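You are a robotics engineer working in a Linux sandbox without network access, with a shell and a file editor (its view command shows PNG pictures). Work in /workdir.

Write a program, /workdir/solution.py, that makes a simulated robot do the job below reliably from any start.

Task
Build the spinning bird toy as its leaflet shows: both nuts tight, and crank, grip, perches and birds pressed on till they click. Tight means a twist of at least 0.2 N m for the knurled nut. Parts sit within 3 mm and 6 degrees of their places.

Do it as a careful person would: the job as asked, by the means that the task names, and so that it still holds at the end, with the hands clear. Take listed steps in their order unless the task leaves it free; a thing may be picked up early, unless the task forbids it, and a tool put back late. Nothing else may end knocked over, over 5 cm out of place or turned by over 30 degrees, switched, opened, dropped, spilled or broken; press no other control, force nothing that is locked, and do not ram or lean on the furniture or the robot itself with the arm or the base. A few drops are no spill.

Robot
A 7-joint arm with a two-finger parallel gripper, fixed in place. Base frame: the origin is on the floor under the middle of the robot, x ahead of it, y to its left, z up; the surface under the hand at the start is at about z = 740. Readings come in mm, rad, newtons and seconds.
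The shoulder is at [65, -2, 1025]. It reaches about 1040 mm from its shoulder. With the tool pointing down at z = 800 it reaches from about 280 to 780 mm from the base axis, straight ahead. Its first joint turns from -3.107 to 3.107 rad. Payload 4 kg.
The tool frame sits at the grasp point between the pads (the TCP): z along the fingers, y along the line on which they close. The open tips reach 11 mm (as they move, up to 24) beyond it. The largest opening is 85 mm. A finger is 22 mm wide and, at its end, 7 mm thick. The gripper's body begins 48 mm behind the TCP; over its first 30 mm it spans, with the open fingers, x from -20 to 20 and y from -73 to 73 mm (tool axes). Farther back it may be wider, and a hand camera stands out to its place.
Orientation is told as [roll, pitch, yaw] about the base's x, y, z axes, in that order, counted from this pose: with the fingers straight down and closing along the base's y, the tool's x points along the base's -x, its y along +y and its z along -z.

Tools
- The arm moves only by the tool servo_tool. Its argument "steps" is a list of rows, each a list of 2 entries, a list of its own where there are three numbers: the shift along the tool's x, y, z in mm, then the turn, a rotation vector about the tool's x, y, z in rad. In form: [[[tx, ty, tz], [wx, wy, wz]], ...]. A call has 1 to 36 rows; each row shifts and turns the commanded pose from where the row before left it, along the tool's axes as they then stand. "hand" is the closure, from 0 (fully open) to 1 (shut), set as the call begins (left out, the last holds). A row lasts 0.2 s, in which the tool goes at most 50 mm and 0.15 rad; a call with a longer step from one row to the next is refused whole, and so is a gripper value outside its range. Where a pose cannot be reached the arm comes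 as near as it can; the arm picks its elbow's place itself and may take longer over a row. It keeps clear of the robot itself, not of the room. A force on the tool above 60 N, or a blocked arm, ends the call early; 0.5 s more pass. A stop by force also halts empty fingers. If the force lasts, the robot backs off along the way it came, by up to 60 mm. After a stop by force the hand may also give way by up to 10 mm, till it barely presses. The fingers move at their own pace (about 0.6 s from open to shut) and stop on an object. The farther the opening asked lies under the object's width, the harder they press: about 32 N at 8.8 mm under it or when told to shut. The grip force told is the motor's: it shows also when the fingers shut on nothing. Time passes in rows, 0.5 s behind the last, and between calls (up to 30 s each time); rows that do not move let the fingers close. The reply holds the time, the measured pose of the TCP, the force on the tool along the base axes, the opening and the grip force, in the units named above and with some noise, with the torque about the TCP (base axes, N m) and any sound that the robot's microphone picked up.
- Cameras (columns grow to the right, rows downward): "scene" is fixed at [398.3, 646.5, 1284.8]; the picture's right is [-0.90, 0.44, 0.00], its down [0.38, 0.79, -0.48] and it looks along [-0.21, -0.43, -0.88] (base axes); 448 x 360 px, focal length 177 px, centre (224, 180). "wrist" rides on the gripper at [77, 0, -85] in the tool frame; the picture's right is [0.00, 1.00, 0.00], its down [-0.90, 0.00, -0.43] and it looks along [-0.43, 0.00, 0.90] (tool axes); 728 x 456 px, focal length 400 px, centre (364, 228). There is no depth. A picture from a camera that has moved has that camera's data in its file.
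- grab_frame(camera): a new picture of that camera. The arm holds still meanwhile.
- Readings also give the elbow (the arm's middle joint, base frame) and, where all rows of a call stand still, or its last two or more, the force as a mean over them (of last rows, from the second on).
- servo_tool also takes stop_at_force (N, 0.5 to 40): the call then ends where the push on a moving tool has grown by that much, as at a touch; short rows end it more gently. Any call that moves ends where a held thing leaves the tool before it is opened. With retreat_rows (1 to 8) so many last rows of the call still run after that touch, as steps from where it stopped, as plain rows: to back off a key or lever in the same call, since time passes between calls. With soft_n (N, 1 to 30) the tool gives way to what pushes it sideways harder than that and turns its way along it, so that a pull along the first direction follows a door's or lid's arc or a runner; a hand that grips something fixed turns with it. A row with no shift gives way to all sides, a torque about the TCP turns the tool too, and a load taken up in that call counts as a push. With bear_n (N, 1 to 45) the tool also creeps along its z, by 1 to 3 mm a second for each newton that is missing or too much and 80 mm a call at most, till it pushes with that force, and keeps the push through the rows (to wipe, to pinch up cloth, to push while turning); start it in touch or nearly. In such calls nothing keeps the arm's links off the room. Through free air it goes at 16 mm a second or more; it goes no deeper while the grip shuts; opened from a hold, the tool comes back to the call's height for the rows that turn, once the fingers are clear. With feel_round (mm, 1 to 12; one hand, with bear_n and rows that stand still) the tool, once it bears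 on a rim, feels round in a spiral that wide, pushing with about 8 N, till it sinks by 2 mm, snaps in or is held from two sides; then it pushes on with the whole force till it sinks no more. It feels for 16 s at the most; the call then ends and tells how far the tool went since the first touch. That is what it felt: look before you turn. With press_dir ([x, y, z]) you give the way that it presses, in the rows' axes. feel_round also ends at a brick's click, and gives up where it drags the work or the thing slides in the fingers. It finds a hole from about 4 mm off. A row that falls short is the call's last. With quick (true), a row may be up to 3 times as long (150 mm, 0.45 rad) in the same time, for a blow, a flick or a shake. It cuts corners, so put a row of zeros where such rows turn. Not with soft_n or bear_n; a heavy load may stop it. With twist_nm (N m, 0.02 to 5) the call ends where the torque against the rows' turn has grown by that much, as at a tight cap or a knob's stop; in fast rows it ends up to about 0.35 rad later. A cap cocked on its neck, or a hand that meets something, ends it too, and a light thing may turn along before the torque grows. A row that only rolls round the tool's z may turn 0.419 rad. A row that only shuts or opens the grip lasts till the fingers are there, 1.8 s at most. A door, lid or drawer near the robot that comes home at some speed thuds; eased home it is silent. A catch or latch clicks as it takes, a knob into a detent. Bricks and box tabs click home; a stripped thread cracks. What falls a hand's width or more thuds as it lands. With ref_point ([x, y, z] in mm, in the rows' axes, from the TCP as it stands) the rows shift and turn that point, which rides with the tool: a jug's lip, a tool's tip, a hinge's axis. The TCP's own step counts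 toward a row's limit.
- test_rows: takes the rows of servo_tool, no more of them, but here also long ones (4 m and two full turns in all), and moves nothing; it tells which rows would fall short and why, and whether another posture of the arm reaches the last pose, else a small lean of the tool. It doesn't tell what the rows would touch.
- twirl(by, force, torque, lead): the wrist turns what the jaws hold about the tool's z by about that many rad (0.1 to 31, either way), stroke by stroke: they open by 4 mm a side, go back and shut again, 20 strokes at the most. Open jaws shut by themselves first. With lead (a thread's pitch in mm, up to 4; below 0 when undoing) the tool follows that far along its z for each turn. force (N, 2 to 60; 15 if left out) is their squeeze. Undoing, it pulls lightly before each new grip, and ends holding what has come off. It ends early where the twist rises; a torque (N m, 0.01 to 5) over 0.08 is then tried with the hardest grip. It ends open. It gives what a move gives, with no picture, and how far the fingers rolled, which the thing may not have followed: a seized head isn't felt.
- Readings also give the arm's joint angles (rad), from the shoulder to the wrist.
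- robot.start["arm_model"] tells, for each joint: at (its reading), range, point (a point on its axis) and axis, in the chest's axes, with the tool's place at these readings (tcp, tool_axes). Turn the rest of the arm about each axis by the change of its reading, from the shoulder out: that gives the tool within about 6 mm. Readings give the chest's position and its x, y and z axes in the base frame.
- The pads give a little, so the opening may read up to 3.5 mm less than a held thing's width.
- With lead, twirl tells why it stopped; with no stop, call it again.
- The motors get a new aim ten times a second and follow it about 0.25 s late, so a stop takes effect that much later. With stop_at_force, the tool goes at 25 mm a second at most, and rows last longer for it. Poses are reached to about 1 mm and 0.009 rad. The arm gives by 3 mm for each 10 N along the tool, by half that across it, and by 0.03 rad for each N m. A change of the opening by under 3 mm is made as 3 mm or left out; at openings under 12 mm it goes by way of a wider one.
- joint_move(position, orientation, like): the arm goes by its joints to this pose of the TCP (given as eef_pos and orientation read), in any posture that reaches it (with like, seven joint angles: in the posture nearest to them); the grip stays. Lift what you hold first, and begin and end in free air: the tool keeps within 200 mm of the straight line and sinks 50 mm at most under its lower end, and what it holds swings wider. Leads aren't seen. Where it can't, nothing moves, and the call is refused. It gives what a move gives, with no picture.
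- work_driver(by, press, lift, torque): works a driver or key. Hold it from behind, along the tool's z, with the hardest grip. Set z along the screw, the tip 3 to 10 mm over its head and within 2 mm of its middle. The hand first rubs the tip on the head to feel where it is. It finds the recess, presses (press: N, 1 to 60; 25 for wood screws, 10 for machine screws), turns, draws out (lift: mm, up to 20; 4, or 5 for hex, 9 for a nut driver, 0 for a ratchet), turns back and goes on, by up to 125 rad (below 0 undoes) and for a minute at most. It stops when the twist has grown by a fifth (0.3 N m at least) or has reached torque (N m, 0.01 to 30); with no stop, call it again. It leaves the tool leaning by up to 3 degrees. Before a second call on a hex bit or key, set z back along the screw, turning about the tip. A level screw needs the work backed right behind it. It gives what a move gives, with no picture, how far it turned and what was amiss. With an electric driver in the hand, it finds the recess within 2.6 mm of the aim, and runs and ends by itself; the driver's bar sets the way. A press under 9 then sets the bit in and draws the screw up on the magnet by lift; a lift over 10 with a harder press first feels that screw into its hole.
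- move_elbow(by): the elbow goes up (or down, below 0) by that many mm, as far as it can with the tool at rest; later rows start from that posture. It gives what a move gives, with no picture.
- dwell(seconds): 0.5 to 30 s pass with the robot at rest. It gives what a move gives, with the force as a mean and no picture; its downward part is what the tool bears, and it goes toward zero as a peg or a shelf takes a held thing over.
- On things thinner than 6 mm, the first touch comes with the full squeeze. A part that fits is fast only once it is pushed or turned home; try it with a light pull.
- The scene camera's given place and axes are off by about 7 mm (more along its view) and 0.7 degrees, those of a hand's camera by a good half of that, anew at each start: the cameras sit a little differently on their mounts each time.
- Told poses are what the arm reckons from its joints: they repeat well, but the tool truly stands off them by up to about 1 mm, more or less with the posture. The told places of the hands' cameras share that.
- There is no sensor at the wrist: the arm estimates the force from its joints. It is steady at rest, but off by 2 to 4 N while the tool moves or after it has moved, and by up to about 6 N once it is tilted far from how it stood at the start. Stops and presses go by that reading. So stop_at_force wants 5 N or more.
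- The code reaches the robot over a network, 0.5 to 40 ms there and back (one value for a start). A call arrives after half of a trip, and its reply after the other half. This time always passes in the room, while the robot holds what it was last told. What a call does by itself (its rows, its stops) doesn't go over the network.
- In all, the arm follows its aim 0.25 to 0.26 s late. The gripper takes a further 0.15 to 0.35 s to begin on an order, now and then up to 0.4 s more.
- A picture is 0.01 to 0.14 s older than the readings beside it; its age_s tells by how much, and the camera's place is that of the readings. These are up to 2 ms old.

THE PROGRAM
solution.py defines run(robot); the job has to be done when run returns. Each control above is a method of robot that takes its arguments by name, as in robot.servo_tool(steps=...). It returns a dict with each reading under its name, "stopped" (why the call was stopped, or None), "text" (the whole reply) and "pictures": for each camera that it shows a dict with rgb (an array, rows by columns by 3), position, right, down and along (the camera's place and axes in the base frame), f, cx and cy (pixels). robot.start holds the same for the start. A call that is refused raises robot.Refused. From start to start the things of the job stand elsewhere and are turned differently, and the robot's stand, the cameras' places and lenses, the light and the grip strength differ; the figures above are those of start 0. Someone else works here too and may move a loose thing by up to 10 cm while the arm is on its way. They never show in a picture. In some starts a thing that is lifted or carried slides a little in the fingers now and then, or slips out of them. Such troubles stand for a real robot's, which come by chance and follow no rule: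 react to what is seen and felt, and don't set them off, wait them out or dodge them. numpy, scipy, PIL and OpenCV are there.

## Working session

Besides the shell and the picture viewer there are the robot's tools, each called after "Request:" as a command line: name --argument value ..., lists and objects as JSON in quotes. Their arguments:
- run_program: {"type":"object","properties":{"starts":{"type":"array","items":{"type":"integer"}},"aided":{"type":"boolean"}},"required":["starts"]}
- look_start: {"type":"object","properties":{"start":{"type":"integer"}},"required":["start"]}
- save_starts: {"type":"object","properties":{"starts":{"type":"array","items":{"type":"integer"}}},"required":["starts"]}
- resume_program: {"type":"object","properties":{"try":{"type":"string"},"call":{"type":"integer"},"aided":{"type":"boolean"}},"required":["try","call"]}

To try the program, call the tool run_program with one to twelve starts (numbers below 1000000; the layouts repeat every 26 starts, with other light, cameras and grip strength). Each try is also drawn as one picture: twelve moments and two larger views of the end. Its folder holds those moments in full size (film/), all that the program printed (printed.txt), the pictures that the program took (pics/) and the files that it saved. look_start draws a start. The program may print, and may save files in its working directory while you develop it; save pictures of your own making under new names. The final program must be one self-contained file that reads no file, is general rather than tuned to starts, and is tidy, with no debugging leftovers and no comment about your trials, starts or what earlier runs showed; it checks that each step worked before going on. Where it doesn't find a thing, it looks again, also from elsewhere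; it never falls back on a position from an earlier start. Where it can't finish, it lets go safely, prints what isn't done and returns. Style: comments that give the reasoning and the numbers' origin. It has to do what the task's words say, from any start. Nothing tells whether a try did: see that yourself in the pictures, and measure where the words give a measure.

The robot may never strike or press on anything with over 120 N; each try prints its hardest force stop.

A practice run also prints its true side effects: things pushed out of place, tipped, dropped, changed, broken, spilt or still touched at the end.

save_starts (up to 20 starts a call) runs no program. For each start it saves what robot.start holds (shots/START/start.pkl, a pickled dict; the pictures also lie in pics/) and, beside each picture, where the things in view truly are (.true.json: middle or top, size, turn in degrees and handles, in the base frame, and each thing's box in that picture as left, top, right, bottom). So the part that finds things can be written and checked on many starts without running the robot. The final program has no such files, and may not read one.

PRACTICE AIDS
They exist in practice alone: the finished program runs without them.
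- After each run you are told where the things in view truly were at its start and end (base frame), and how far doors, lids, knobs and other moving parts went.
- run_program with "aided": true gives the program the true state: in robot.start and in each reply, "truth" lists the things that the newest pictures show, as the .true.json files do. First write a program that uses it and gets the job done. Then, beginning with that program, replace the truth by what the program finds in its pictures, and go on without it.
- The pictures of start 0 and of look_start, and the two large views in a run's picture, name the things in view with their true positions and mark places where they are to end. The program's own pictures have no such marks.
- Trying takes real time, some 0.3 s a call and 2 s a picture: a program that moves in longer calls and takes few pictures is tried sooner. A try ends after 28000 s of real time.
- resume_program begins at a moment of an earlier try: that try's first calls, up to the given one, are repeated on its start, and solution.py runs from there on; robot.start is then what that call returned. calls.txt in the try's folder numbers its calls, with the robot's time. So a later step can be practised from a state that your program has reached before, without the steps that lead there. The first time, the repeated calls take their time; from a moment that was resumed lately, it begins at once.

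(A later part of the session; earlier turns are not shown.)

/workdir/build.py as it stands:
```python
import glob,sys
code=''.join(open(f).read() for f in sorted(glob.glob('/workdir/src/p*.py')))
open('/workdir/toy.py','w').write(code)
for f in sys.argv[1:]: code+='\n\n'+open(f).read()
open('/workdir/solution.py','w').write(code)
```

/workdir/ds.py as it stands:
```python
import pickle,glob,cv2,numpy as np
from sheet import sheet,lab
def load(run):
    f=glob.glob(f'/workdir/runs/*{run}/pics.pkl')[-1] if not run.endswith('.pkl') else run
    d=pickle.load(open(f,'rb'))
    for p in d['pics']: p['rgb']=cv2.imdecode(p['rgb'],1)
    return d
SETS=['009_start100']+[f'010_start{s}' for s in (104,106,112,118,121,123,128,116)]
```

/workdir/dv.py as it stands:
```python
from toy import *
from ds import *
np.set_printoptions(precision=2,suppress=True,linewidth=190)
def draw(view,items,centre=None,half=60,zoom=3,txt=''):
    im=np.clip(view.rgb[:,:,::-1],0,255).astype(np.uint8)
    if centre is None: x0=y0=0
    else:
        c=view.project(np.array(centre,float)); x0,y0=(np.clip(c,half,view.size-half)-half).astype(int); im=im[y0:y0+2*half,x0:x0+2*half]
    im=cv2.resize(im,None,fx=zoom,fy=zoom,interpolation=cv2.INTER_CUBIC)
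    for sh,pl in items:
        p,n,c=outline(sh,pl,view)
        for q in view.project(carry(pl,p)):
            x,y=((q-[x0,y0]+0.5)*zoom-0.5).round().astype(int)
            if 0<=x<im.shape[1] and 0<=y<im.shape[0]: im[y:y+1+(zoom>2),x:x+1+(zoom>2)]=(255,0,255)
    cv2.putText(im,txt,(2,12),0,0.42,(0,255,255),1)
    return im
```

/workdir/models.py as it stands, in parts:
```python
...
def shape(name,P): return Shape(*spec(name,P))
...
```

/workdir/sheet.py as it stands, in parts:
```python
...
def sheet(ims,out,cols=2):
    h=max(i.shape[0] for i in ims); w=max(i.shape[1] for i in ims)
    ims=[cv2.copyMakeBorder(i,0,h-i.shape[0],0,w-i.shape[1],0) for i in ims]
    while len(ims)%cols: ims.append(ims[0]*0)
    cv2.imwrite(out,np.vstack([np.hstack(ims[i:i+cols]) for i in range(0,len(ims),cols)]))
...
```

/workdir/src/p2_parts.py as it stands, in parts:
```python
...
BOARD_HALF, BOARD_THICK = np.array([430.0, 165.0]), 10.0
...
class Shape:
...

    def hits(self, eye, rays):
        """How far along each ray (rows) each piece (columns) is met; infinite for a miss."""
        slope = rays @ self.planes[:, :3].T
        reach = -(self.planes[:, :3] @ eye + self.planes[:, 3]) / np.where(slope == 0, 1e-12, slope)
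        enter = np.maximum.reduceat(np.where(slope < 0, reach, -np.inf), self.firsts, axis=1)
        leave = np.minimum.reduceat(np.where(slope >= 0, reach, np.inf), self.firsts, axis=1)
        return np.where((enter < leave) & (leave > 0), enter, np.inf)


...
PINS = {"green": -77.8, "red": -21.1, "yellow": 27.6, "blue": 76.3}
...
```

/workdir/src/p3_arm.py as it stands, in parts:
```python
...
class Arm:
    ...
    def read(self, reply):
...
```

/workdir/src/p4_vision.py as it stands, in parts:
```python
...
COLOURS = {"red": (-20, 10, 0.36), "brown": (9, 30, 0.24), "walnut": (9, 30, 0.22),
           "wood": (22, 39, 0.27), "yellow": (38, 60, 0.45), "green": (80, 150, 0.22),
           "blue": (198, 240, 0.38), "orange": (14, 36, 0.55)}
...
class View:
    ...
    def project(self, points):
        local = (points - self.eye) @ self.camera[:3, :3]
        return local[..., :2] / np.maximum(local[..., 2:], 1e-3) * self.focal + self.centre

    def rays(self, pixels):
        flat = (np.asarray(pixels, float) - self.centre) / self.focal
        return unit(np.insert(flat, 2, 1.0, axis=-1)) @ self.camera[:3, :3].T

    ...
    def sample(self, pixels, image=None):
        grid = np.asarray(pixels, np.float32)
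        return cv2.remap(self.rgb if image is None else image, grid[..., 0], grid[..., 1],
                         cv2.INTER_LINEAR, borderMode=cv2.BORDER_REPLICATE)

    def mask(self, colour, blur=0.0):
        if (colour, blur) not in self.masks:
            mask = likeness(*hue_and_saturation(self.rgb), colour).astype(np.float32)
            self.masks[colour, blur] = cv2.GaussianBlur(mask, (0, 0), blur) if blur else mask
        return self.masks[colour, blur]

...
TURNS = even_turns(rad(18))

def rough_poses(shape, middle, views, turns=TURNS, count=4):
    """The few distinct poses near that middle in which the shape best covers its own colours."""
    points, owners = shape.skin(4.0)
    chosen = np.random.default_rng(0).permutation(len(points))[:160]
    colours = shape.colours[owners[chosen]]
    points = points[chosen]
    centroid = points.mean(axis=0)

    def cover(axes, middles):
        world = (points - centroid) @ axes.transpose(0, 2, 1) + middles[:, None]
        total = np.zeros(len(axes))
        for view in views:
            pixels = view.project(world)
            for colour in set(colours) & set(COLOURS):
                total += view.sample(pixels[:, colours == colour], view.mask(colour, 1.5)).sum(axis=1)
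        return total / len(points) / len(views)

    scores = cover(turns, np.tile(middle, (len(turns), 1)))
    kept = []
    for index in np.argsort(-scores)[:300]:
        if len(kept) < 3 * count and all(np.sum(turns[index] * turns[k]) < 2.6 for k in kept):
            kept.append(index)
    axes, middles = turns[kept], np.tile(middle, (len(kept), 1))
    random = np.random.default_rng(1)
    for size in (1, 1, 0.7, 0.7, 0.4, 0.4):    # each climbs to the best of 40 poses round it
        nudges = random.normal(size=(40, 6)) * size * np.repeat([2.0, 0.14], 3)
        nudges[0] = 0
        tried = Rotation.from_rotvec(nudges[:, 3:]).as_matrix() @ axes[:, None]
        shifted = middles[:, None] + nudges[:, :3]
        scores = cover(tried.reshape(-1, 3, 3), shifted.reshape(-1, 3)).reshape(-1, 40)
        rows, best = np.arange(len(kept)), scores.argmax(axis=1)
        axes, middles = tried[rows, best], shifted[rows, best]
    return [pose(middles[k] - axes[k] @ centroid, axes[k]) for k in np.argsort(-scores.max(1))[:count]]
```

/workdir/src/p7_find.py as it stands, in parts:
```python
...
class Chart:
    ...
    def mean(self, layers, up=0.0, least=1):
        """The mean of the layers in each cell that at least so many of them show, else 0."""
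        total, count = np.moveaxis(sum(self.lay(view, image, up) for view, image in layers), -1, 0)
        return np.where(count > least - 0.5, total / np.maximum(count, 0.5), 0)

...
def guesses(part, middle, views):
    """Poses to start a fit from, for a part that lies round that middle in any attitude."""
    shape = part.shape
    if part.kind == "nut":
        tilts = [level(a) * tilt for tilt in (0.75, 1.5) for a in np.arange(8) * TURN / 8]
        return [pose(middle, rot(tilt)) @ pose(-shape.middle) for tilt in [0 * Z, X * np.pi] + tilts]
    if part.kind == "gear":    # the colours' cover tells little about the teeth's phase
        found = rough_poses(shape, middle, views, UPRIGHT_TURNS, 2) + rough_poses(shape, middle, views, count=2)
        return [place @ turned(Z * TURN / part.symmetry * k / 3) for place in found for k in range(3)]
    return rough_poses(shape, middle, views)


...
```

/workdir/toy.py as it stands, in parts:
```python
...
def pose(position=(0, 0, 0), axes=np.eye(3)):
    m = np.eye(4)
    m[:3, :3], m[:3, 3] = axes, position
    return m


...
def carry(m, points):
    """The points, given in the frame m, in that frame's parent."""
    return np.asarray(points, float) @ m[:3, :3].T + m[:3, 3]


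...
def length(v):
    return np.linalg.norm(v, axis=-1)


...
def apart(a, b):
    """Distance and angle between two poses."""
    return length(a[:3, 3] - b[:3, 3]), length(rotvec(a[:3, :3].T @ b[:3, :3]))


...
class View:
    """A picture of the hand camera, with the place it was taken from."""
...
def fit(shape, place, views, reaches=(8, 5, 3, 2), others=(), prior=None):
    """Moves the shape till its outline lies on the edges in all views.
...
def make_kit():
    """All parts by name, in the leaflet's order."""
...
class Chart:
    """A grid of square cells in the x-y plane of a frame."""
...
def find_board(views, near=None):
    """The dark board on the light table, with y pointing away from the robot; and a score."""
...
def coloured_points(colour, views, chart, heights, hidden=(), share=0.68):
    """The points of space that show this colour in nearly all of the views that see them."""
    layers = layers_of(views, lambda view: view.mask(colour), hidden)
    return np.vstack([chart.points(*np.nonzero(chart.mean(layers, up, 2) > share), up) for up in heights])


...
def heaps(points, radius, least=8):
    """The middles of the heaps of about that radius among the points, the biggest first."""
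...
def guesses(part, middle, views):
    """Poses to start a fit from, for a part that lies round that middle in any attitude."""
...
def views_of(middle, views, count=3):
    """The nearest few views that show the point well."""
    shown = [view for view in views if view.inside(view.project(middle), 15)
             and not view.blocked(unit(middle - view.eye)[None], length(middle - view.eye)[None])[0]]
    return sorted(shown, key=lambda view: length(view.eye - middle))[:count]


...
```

```bash
cd /workdir && cat > t11.py <<'EOF'
from dv import *
import time,sys
C=pickle.load(open('cal.pkl','rb')); I=pickle.load(open('inst.pkl','rb'))
st=SETS[int(sys.argv[1])]
d=load(st); S=[View(p,p['width'],C[st][0]) for p in d['pics'] if p['tag']=='survey']
board,_=find_board([View(p,p['width']) for p in d['pics'] if p['tag']=='ring']); board,_=find_board(S,board)
ch=Chart(board,-BOARD_HALF-[130,110],BOARD_HALF+[130,150],4.0)
T={t['name']+str(t['centre']):t for q in d['pics'][4:13] for t in q['truth'] or []}
for c in PINS:
    pts=coloured_points(c,S,ch,np.arange(-7,150,4.0))
    print(c,len(pts),[ (t['name'],t['centre']) for t in T.values() if c in t['name']])
    for m in heaps(pts,35)[:6]: print('   ',m, (length(pts-m)<35).sum(), len(views_of(m,S,9)))
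print([v.eye for v in S])
sheet([cv2.resize(np.clip(v.rgb[:,:,::-1],0,255).astype(np.uint8),None,fx=0.7,fy=0.7) for v in S],'v/s.png',3)
EOF
python3 t11.py 1
```

```text
green 3142 [('green gear', [419.0, 562.0, 767.0]), ('green crank', [521.0, 23.0, 758.0])]
    [410.15 553.48 767.06] 1765 2
    [399.69 533.1  814.09] 838 2
    [519.99  12.39 759.34] 189 2
    [689.5  436.13 782.16] 105 2
    [785.49 329.36 786.01] 101 3
    [439.07 559.28 746.63] 667 2
red 2361 [('red gear', [507.0, 485.0, 765.0]), ('red perch', [764.0, 128.0, 805.0]), ('red bird', [878.0, 53.0, 759.0])]
    [500.08 478.01 762.09] 888 3
    [881.74  53.3  766.9 ] 376 3
    [486.71 460.56 809.02] 478 2
    [764.35 129.57 798.77] 205 3
    [859.22  52.96 819.9 ] 174 1
    [759.51 113.15 860.48] 107 2
yellow 2003 [('yellow gear', [222.0, 412.0, 768.0]), ('yellow perch', [711.0, 75.0, 787.0]), ('yellow bird', [747.0, 204.0, 759.0])]
    [223.4  415.68 766.15] 1081 2
    [230.87 431.5  813.78] 458 2
    [753.56 202.92 763.64] 256 3
    [596.35 274.64 769.62] 130 4
    [710.29  77.05 782.96] 102 4
    [817.94 294.5  782.9 ] 41 3
blue 2018 [('blue gear', [340.0, 305.0, 768.0]), ('folded blue shorts', [12.0, 712.0, 764.0]), ('blue perch', [700.0, 33.0, 757.0]), ('blue bird', [621.0, 24.0, 759.0])]
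    [340.13 309.45 763.41] 1016 4
    [706.3   31.59 768.79] 317 3
    [628.31  22.83 761.33] 245 4
    [712.98  32.52 829.77] 191 2
    [341.16 329.87 810.71] 305 2
    [718.72  33.23 880.12] 81 2
[array([ 226.85,  551.64, 1086.14]), array([ 304.15,  473.94, 1086.44]), array([ 382.75,  396.24, 1086.44]), array([ 459.85,  318.34, 1085.74]), array([ 538.05,  241.14, 1086.24]), array([ 656.03,  121.05, 1086.15]), array([ 733.73,   43.05, 1085.05]), array([ 749.97,   28.81, 1081.76]), array([ 826.87,  -50.09, 1081.36])]
```

View /workdir/v/s.png

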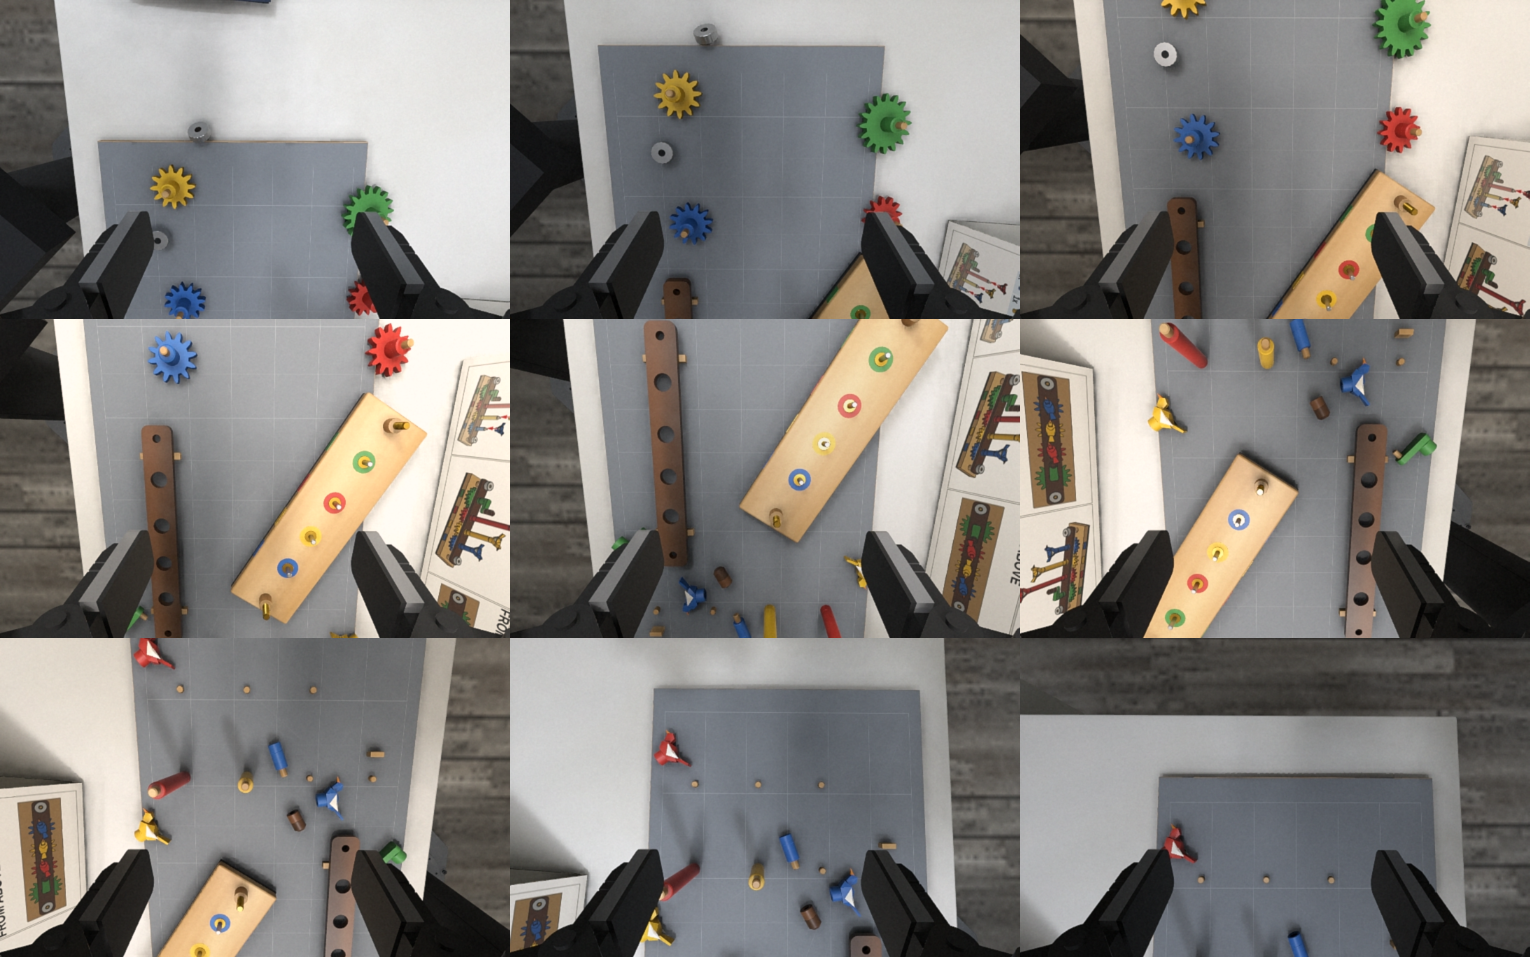

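```bash
cd /workdir && cat >> t11.py <<'EOF'
kit=make_kit(); ims=[]
for n,m in (('red gear',[500.08,478.01,762.09]),('yellow gear',[223.4,415.68,766.15]),('yellow bird',[753.56,202.92,763.64]),('blue bird',[628.31,22.83,761.33])):
    p=kit[n]; m=np.array(m); V=views_of(m,S); G=guesses(p,m,V)
    for g in (G[0],G[3]):
        pl,q=fit(p.shape,g,V,(8,5))
        print(n,carry(g,p.shape.middle),g[:3,2],'->',carry(pl,p.shape.middle),pl[:3,2],q)
        ims+=[draw(V[0],[(p.shape,g)],m,50,2),draw(V[1],[(p.shape,g)],m,50,2),draw(V[0],[(p.shape,pl)],m,50,2,f'{q:.2f}')]
sheet(ims,'v/s.png',6)
EOF
python3 t11.py 1 | tail -8
```

```text
red gear [507.71 485.82 759.32] [0.58 0.72 0.38] -> [505.32 481.21 763.64] [0.57 0.71 0.41] 0.1461305572680911
red gear [507.57 486.06 761.21] [0.56 0.74 0.37] -> [504.05 480.28 767.39] [0.58 0.73 0.37] 0.162163828545885
yellow gear [220.81 402.26 759.52] [-0.15 -0.95  0.28] -> [222.24 401.35 756.15] [ 0.02 -0.92  0.4 ] 0.12424017434714306
yellow gear [220.74 404.61 765.3 ] [-0.24 -0.92  0.3 ] -> [218.55 404.08 762.69] [-0.34 -0.88  0.32] 0.08667527697038582
yellow bird [750.83 204.59 761.49] [-0.11  0.95  0.29] -> [750.82 205.32 763.31] [-0.1   0.97  0.22] 0.1801282598152293
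yellow bird [752.91 201.64 761.25] [-0.18  0.91 -0.36] -> [752.7  201.37 766.  ] [-0.25  0.89 -0.38] 0.2268895088745784
blue bird [626.3   21.12 750.94] [-0.12 -0.94 -0.33] -> [626.83  20.41 751.16] [-0.21 -0.92 -0.32] 0.3526068386374742
blue bird [628.42  22.95 756.37] [-0.14 -0.91 -0.39] -> [627.65  20.79 752.63] [-0.23 -0.88 -0.42] 0.3486524603458842
```

View /workdir/v/s.png

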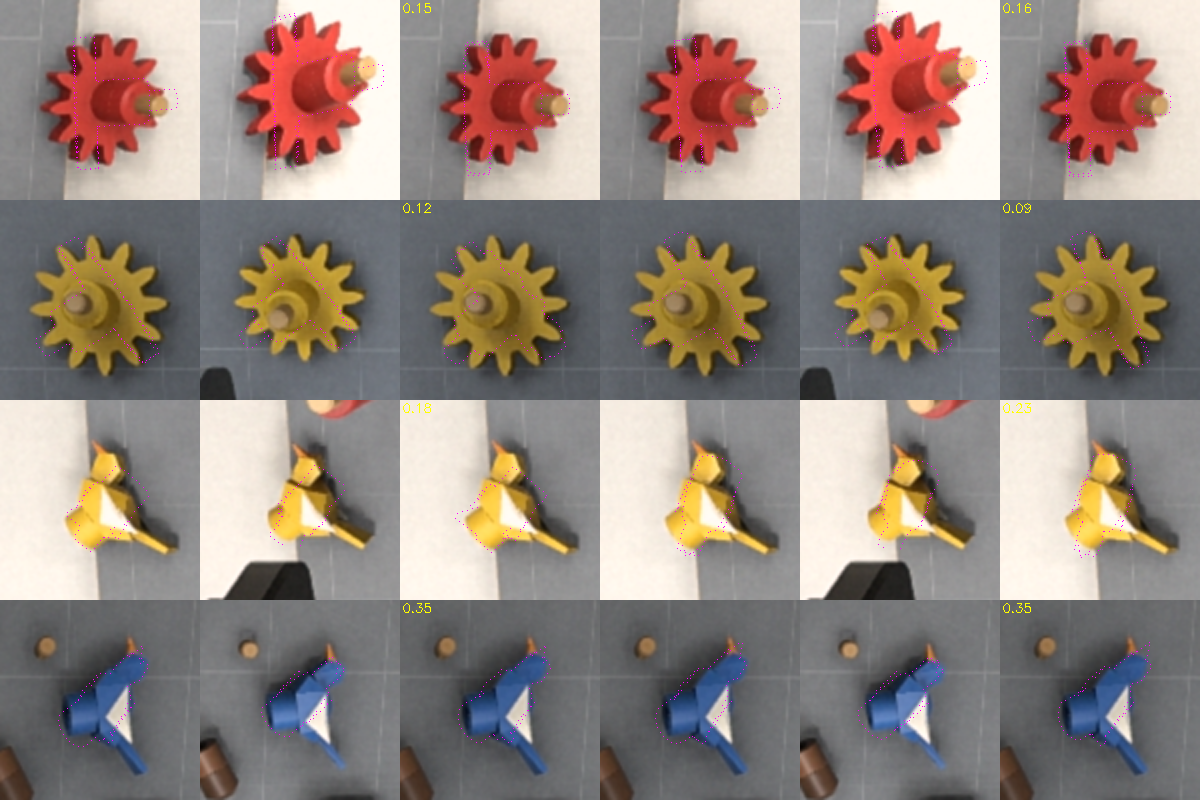

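```bash
cd /workdir && python3 - <<'EOF'
import re
s=open('src/p4_vision.py').read()
i=s.index('def rough_poses')
s=s[:i]+'''def rough_poses(shape, middle, views, turns=TURNS, count=4):
    """The few distinct poses near that middle in which the shape's silhouette best matches its colours."""
    points, normals, colours = shape.facets()
    centroid = points.mean(axis=0)

    def overlap(axes, middles):
        """Each facet counts by its size in the picture: for it on its colour, else against it."""
        world = (points - centroid) @ axes.transpose(0, 2, 1) + middles[:, None]
        total = np.zeros(len(axes))
        for view in views:
            sight = np.einsum("nij,ni->nj", axes, view.eye - middles)
            sizes = np.maximum(sight @ normals.T, 0) / length(sight)[:, None] ** 3
            pixels = view.project(world)
            for colour in set(colours) & set(COLOURS):
                own = colours == colour
                total += np.sum(sizes[:, own] * (view.sample(pixels[:, own], view.mask(colour, 1.0)) - 0.55), axis=1)
        return total

    scores = overlap(turns, np.tile(middle, (len(turns), 1)))
    kept = []
    for index in np.argsort(-scores)[:400]:
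        if len(kept) < 3 * count and all(np.sum(turns[index] * turns[k]) < 2.6 for k in kept):
            kept.append(index)
    axes, middles = turns[kept], np.tile(middle, (len(kept), 1))
    random = np.random.default_rng(1)
    for size in (1.5, 1, 1, 1, 0.7, 0.7, 0.5, 0.5, 0.3, 0.3):    # each climbs to the best of 40 poses round it
        nudges = random.normal(size=(40, 6)) * size * np.repeat([2.0, 0.12], 3)
        nudges[0] = 0
        tried = Rotation.from_rotvec(nudges[:, 3:]).as_matrix() @ axes[:, None]
        shifted = middles[:, None] + nudges[:, :3]
        scores = overlap(tried.reshape(-1, 3, 3), shifted.reshape(-1, 3)).reshape(-1, 40)
        rows, best = np.arange(len(kept)), scores.argmax(axis=1)
        axes, middles = tried[rows, best], shifted[rows, best]
    return [pose(middles[k] - axes[k] @ centroid, axes[k]) for k in np.argsort(-scores.max(1))[:count]]


def blob_middle(colour, near, radius, views):
    """Where the rays through the middles of the colour's patches round that point meet."""
    normal, pull = 0.002 * np.eye(3), 0.002 * near
    for view in views:
        rows, columns = np.nonzero(view.mask(colour) > 0.5)
        pixels, centre = np.c_[columns, rows], view.project(near)
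        for _ in range(3):
            close = pixels[length(pixels - centre) < radius * view.focal / length(near - view.eye)]
            centre = close.mean(axis=0) if len(close) else centre
        ray = view.rays(centre)
        across = np.eye(3) - np.outer(ray, ray)
        normal, pull = normal + across, pull + across @ view.eye
    return np.linalg.solve(normal, pull)
'''
open('src/p4_vision.py','w').write(s)
s=open('src/p2_parts.py').read()
s=s.replace('''    def hits(self, eye, rays):''','''    def facets(self, count=260):
        """Points strewn evenly over the outer surface, with their normals and colours."""
        corners = np.vstack([hull.points[hull.simplices] for hull in self.hulls])
        normals = np.vstack([hull.equations[:, :3] for hull in self.hulls])
        colours = np.repeat(self.colours, [len(hull.simplices) for hull in self.hulls])
        areas = length(np.cross(corners[:, 1] - corners[:, 0], corners[:, 2] - corners[:, 0]))
        random = np.random.default_rng(0)
        chosen = random.choice(len(areas), 4 * count, p=areas / areas.sum())
        points = np.sum(random.dirichlet(np.ones(3), len(chosen))[..., None] * corners[chosen], axis=1)
        beyond = (points + 0.5 * normals[chosen]) @ self.planes[:, :3].T + self.planes[:, 3]
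        outer = np.flatnonzero(np.maximum.reduceat(beyond, self.firsts, axis=1).min(axis=1) > 0)[:count]
        return points[outer], normals[chosen[outer]], colours[chosen[outer]]

    def hits(self, eye, rays):''')
open('src/p2_parts.py','w').write(s)
s=open('src/p7_find.py').read()
s=s.replace('''    if part.kind == "gear":    # the colours' cover''','''    middle = blob_middle(shape.colour, middle, shape.radius + 2, views)
    if part.kind == "gear":    # the colours' cover''')
open('src/p7_find.py','w').write(s)
EOF
python3 build.py; python3 t11.py 1 | tail -8; (python3 t10.py 0,1,2,3 > o1.txt & python3 t10.py 5,4,6,7,8 > o2.txt; wait); cat o1.txt o2.txt
```

```text
red gear [510.75 485.91 758.73] [0.51 0.31 0.8 ] -> [506.69 484.79 764.79] [0.2  0.19 0.96] 0.8497156537304749
red gear [505.27 482.75 768.68] [0.28 0.32 0.91] -> [506.73 484.82 764.78] [0.19 0.19 0.96] 0.7657969334728683
yellow gear [222.05 408.71 767.52] [ 0.05 -0.18  0.98] -> [222.05 412.33 771.18] [0.03 0.02 1.  ] 0.6566669115676818
yellow gear [216.97 419.47 756.97] [-0.33  0.68  0.66] -> [220.8  419.19 764.27] [-0.08  0.59  0.8 ] 0.42412937930460115
yellow bird [748.33 202.85 763.57] [-0.1  -0.88 -0.46] -> [749.94 204.11 761.31] [-0.12 -0.88 -0.47] 0.41397816624107037
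yellow bird [755.12 204.04 757.61] [ 0.23 -0.93 -0.3 ] -> [754.71 203.28 759.31] [ 0.33 -0.89 -0.32] 0.31345000647426347
blue bird [627.14  20.53 750.1 ] [ 0.23  0.95 -0.23] -> [627.58  20.23 752.11] [ 0.21  0.94 -0.26] 0.27050395676673733
blue bird [626.15  17.79 748.49] [-0.13 -0.99 -0.07] -> [624.89  19.36 743.85] [-0.16 -0.97 -0.18] 0.3486392243610908
100 23s grge 28 [0.86] | rege 29 [0.87] | yege 27 [0.81] | blge 29 [0.84] | brbr 0 [0.89] | finu 2 [0.68 0.56 0.53 0.41 0.54 0.48 0.71 0.63] | senu 1 [0.68 0.56 0.53 0.41 0.54 0.48 0.63 0.74] | crcr MISSING [0.35 0.31 0.35] | grgr 1 [0.29 0.82] | blpe 5 [0.36 0.94] | yepe 1 [0.34 0.71 0.18 0.24] | repe 1 [0.88] | blbi MISSING [0.38 0.41 0.19 0.38] | yebi 4 [0.66 0.19 0.35] | rebi MISSING [0.41 0.25 0.31 0.39]
104 28s grge 1 [0.8] | rege 0 [0.89] | yege 3 [0.68 0.28 0.68 0.12 0.14] | blge 1 [0.82] | brbr 1 [0.84] | finu 493 [0.64 0.51 0.51 0.59 0.38 0.46 0.47 0.53] | senu 602 [0.51 0.51 0.59 0.38 0.46 0.47 0.53] | crcr 17 [0.52 0.29 0.21 0.53] | grgr 1 [0.32 0.86] | blpe 1 [0.86] | yepe 5 [0.33 0.61 0.19 0.14] | repe 1 [0.32 0.84] | blbi MISSING [0.41 0.24] | yebi 3 [0.63 0.17 0.23 0.63] | rebi 10 [0.46 0.2 0.25]
106 19s grge 29 [0.84] | rege 1 [0.8] | yege 1 [0.74] | blge 1 [0.78] | brbr 2 [0.67 0.47] | finu 173 [0.45 0.48 0.45 0.44 0.48 0.52] | senu 242 [0.45 0.48 0.45 0.44 0.48 0.46] | crcr MISSING [0.32 0.31] | grgr 2 [0.85] | blpe 3 [0.33 0.87] | yepe 9 [0.43 0.46 0.7] | repe 1 [0.31 0.89] | blbi 6 [0.7 0.42] | yebi 6 [0.74] | rebi 6 [0.74]
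112 21s grge 29 [0.81] | rege 1 [0.83] | yege 1 [0.83] | blge 1 [0.77] | brbr 1 [0.78] | finu 315 [0.49 0.45 0.38 0.48 0.51 0.53] | senu 4 [0.49 0.45 0.39 0.48 0.51 0.57] | crcr 1 [0.81] | grgr 4 [0.44 0.75] | blpe 2 [0.39 0.88] | yepe 3 [0.38 0.65 0.38 0.12] | repe 0 [0.44 0.87] | blbi 4 [0.72] | yebi 4 [0.62 0.79] | rebi MISSING [0.43 0.41 0.39 0.29 0.22]
121 20s grge 1 [0.82] | rege 28 [0.79] | yege 1 [0.26 0.18 0.27 0.78] | blge 1 [0.84] | brbr 1 [0.83] | finu 1 [0.55 0.62 0.67 0.56 0.77] | senu 157 [0.55 0.62 0.67 0.56 0.54 0.54] | crcr 1 [0.83] | grgr 0 [0.9] | blpe 1 [0.47 0.86] | yepe 1 [0.43 0.71 0.35] | repe 0 [0.43 0.87] | blbi 8 [0.61 0.34] | yebi 4 [0.67 0.67] | rebi 3 [0.8]
118 26s grge 1 [0.74] | rege 1 [0.86] | yege 1 [0.77] | blge 26 [0.64 0.31 0.27 0.65 0.31] | brbr 1 [0.81] | finu 473 [0.63 0.57 0.53 0.45 0.46 0.45 0.49 0.61] | senu 514 [0.57 0.53 0.44 0.45 0.46 0.45 0.49 0.61] | crcr 1 [0.66 0.25 0.66 0.29] | grgr 1 [0.31 0.88] | blpe 1 [0.41 0.94] | yepe 3 [0.33 0.39 0.66 0.19 0.23] | repe 1 [0.88] | blbi 7 [0.52 0.56 0.21] | yebi 4 [0.66 0.45 0.2 0.38 0.34] | rebi 4 [0.82]
123 25s grge 1 [0.8] | rege 1 [0.83] | yege 27 [0.54 0.23 0.15 0.26] | blge 1 [0.76] | brbr 1 [0.82] | finu 2 [0.57 0.58 0.55 0.54 0.51 0.39 0.78] | senu 1 [0.57 0.58 0.55 0.54 0.51 0.39 0.91] | crcr 2 [0.35 0.24 0.67 0.67] | grgr 1 [0.3 0.85] | blpe 1 [0.32 0.86] | yepe 5 [0.39 0.57 0.42 0.22 0.23] | repe 1 [0.82] | blbi 4 [0.61 0.61 0.21] | yebi 4 [0.75] | rebi 4 [0.78]
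128 21s grge 2 [0.82] | rege 1 [0.87] | yege 26 [0.82] | blge 1 [0.79] | brbr 2 [0.87] | finu 648 [0.59 0.56 0.49 0.61 0.59 0.59 0.51] | senu 576 [0.59 0.56 0.49 0.59 0.59 0.51 0.6] | crcr 1 [0.88] | grgr 2 [0.32 0.45 0.93] | blpe 1 [0.32 0.88] | yepe 1 [0.82] | repe 1 [0.87] | blbi MISSING [0.4 0.26] | yebi MISSING [0.42 0.2 0.43] | rebi MISSING [0.38 0.23 0.32]
116 17s grge 1 [0.81] | rege 28 [0.86] | yege 1 [0.79] | blge 1 [0.73] | brbr 2 [0.77] | finu 3 [0.52 0.4 0.57 0.64 0.46 0.63 0.48 0.58] | senu 3 [0.52 0.4 0.57 0.46 0.63 0.48 0.58 0.52] | crcr 1 [0.9] | grgr 2 [0.4 0.81] | blpe 1 [0.4 0.87] | yepe 4 [0.42 0.55] | repe 0 [0.32 0.84] | blbi MISSING [0.31 0.37] | yebi 5 [0.7 0.7] | rebi 4 [0.61 0.62 0.25]
```

```bash
cd /workdir && cat > t12.py <<'EOF'
from dv import *
import time,sys
C=pickle.load(open('cal.pkl','rb')); I=pickle.load(open('inst.pkl','rb'))
kit=make_kit(); ims=[]
for k,n in ((1,'blue bird'),(1,'red bird'),(7,'yellow bird'),(7,'red bird'),(0,'green crank'),(1,'green crank')):
    st=SETS[k]; d=load(st); S=[View(p,p['width'],C[st][0]) for p in d['pics'] if p['tag']=='survey']
    T=[i for i in I if i['set']==st and i['name']==n][0]['pose']; p=kit[n.replace('green c','c')]
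    m=carry(T,p.shape.middle)+[2,3,5]; V=views_of(m,S); G=guesses(p,m,V)
    pt,qt=fit(p.shape,T,V,(4,3,2)); print(n,'true axes',T[2,:3],qt)
    ims+=[draw(V[0],[(p.shape,pt)],m,36,3,f'true {qt:.2f}'),cv2.resize((np.dstack([V[0].mask(p.shape.colour)]*3)*255).astype(np.uint8)[tuple(slice(max(int(c)-36,0),int(c)+36) for c in V[0].project(m)[::-1])],(216,216))]
    for g in G:
        pl,q=fit(p.shape,g,V,(8,5,6,4,3,2))
        print('   ',np.array(apart(g,T)),np.array(apart(pl,T)),round(q,2))
        ims+=[draw(V[0],[(p.shape,g)],m,36,3,f'{q:.2f}')]
sheet(ims,'v/s.png',6)
EOF
python3 t12.py
```

```text
blue bird true axes [0.02 1.   0.05] 0.6685343083795524
    [31.03  2.73] [30.55  2.72] 0.36
    [15.17  1.76] [14.3   1.82] 0.42
    [10.5   1.92] [13.83  2.03] 0.4
    [9.46 1.92] [13.05  2.02] 0.41
red bird true axes [-0.01  1.    0.05] 0.7302228902823579
    [12.75  1.79] [7.66 1.57] 0.48
    [4.62 1.35] [3.98 1.42] 0.39
    [3.72 1.36] [3.73 1.45] 0.42
    [14.72  1.5 ] [11.23  1.47] 0.38
yellow bird true axes [-0.    1.    0.05] 0.685799892810537
    [16.06  1.74] [14.91  1.52] 0.36
    [14.44  1.71] [7.21 1.25] 0.4
    [11.   1.5] [8.23 1.38] 0.37
    [6.83 1.78] [4.79 1.6 ] 0.37
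red bird true axes [0.   1.   0.07] 0.7111661310843923
    [7.63 1.74] [7.68 1.7 ] 0.37
    [7.52 1.77] [7.95 1.6 ] 0.39
    [7.51 1.8 ] [7.9  1.62] 0.38
    [12.88  1.41] [13.1  1.4] 0.38
green crank true axes [-0.41  0.89  0.21] 0.85932677931901
    [26.81  1.59] [31.76  1.42] 0.34
    [26.52  1.55] [31.85  1.42] 0.35
    [26.81  2.92] [27.4   2.88] 0.31
    [21.69  2.89] [30.86  2.83] 0.31
green crank true axes [-0.05  1.   -0.01] 0.8636301088862879
    [1.   0.15] [0.34 0.01] 0.86
    [1.32 0.09] [0.34 0.01] 0.86
    [2.7  0.29] [0.33 0.01] 0.86
    [9.49 0.45] [0.34 0.01] 0.86
```

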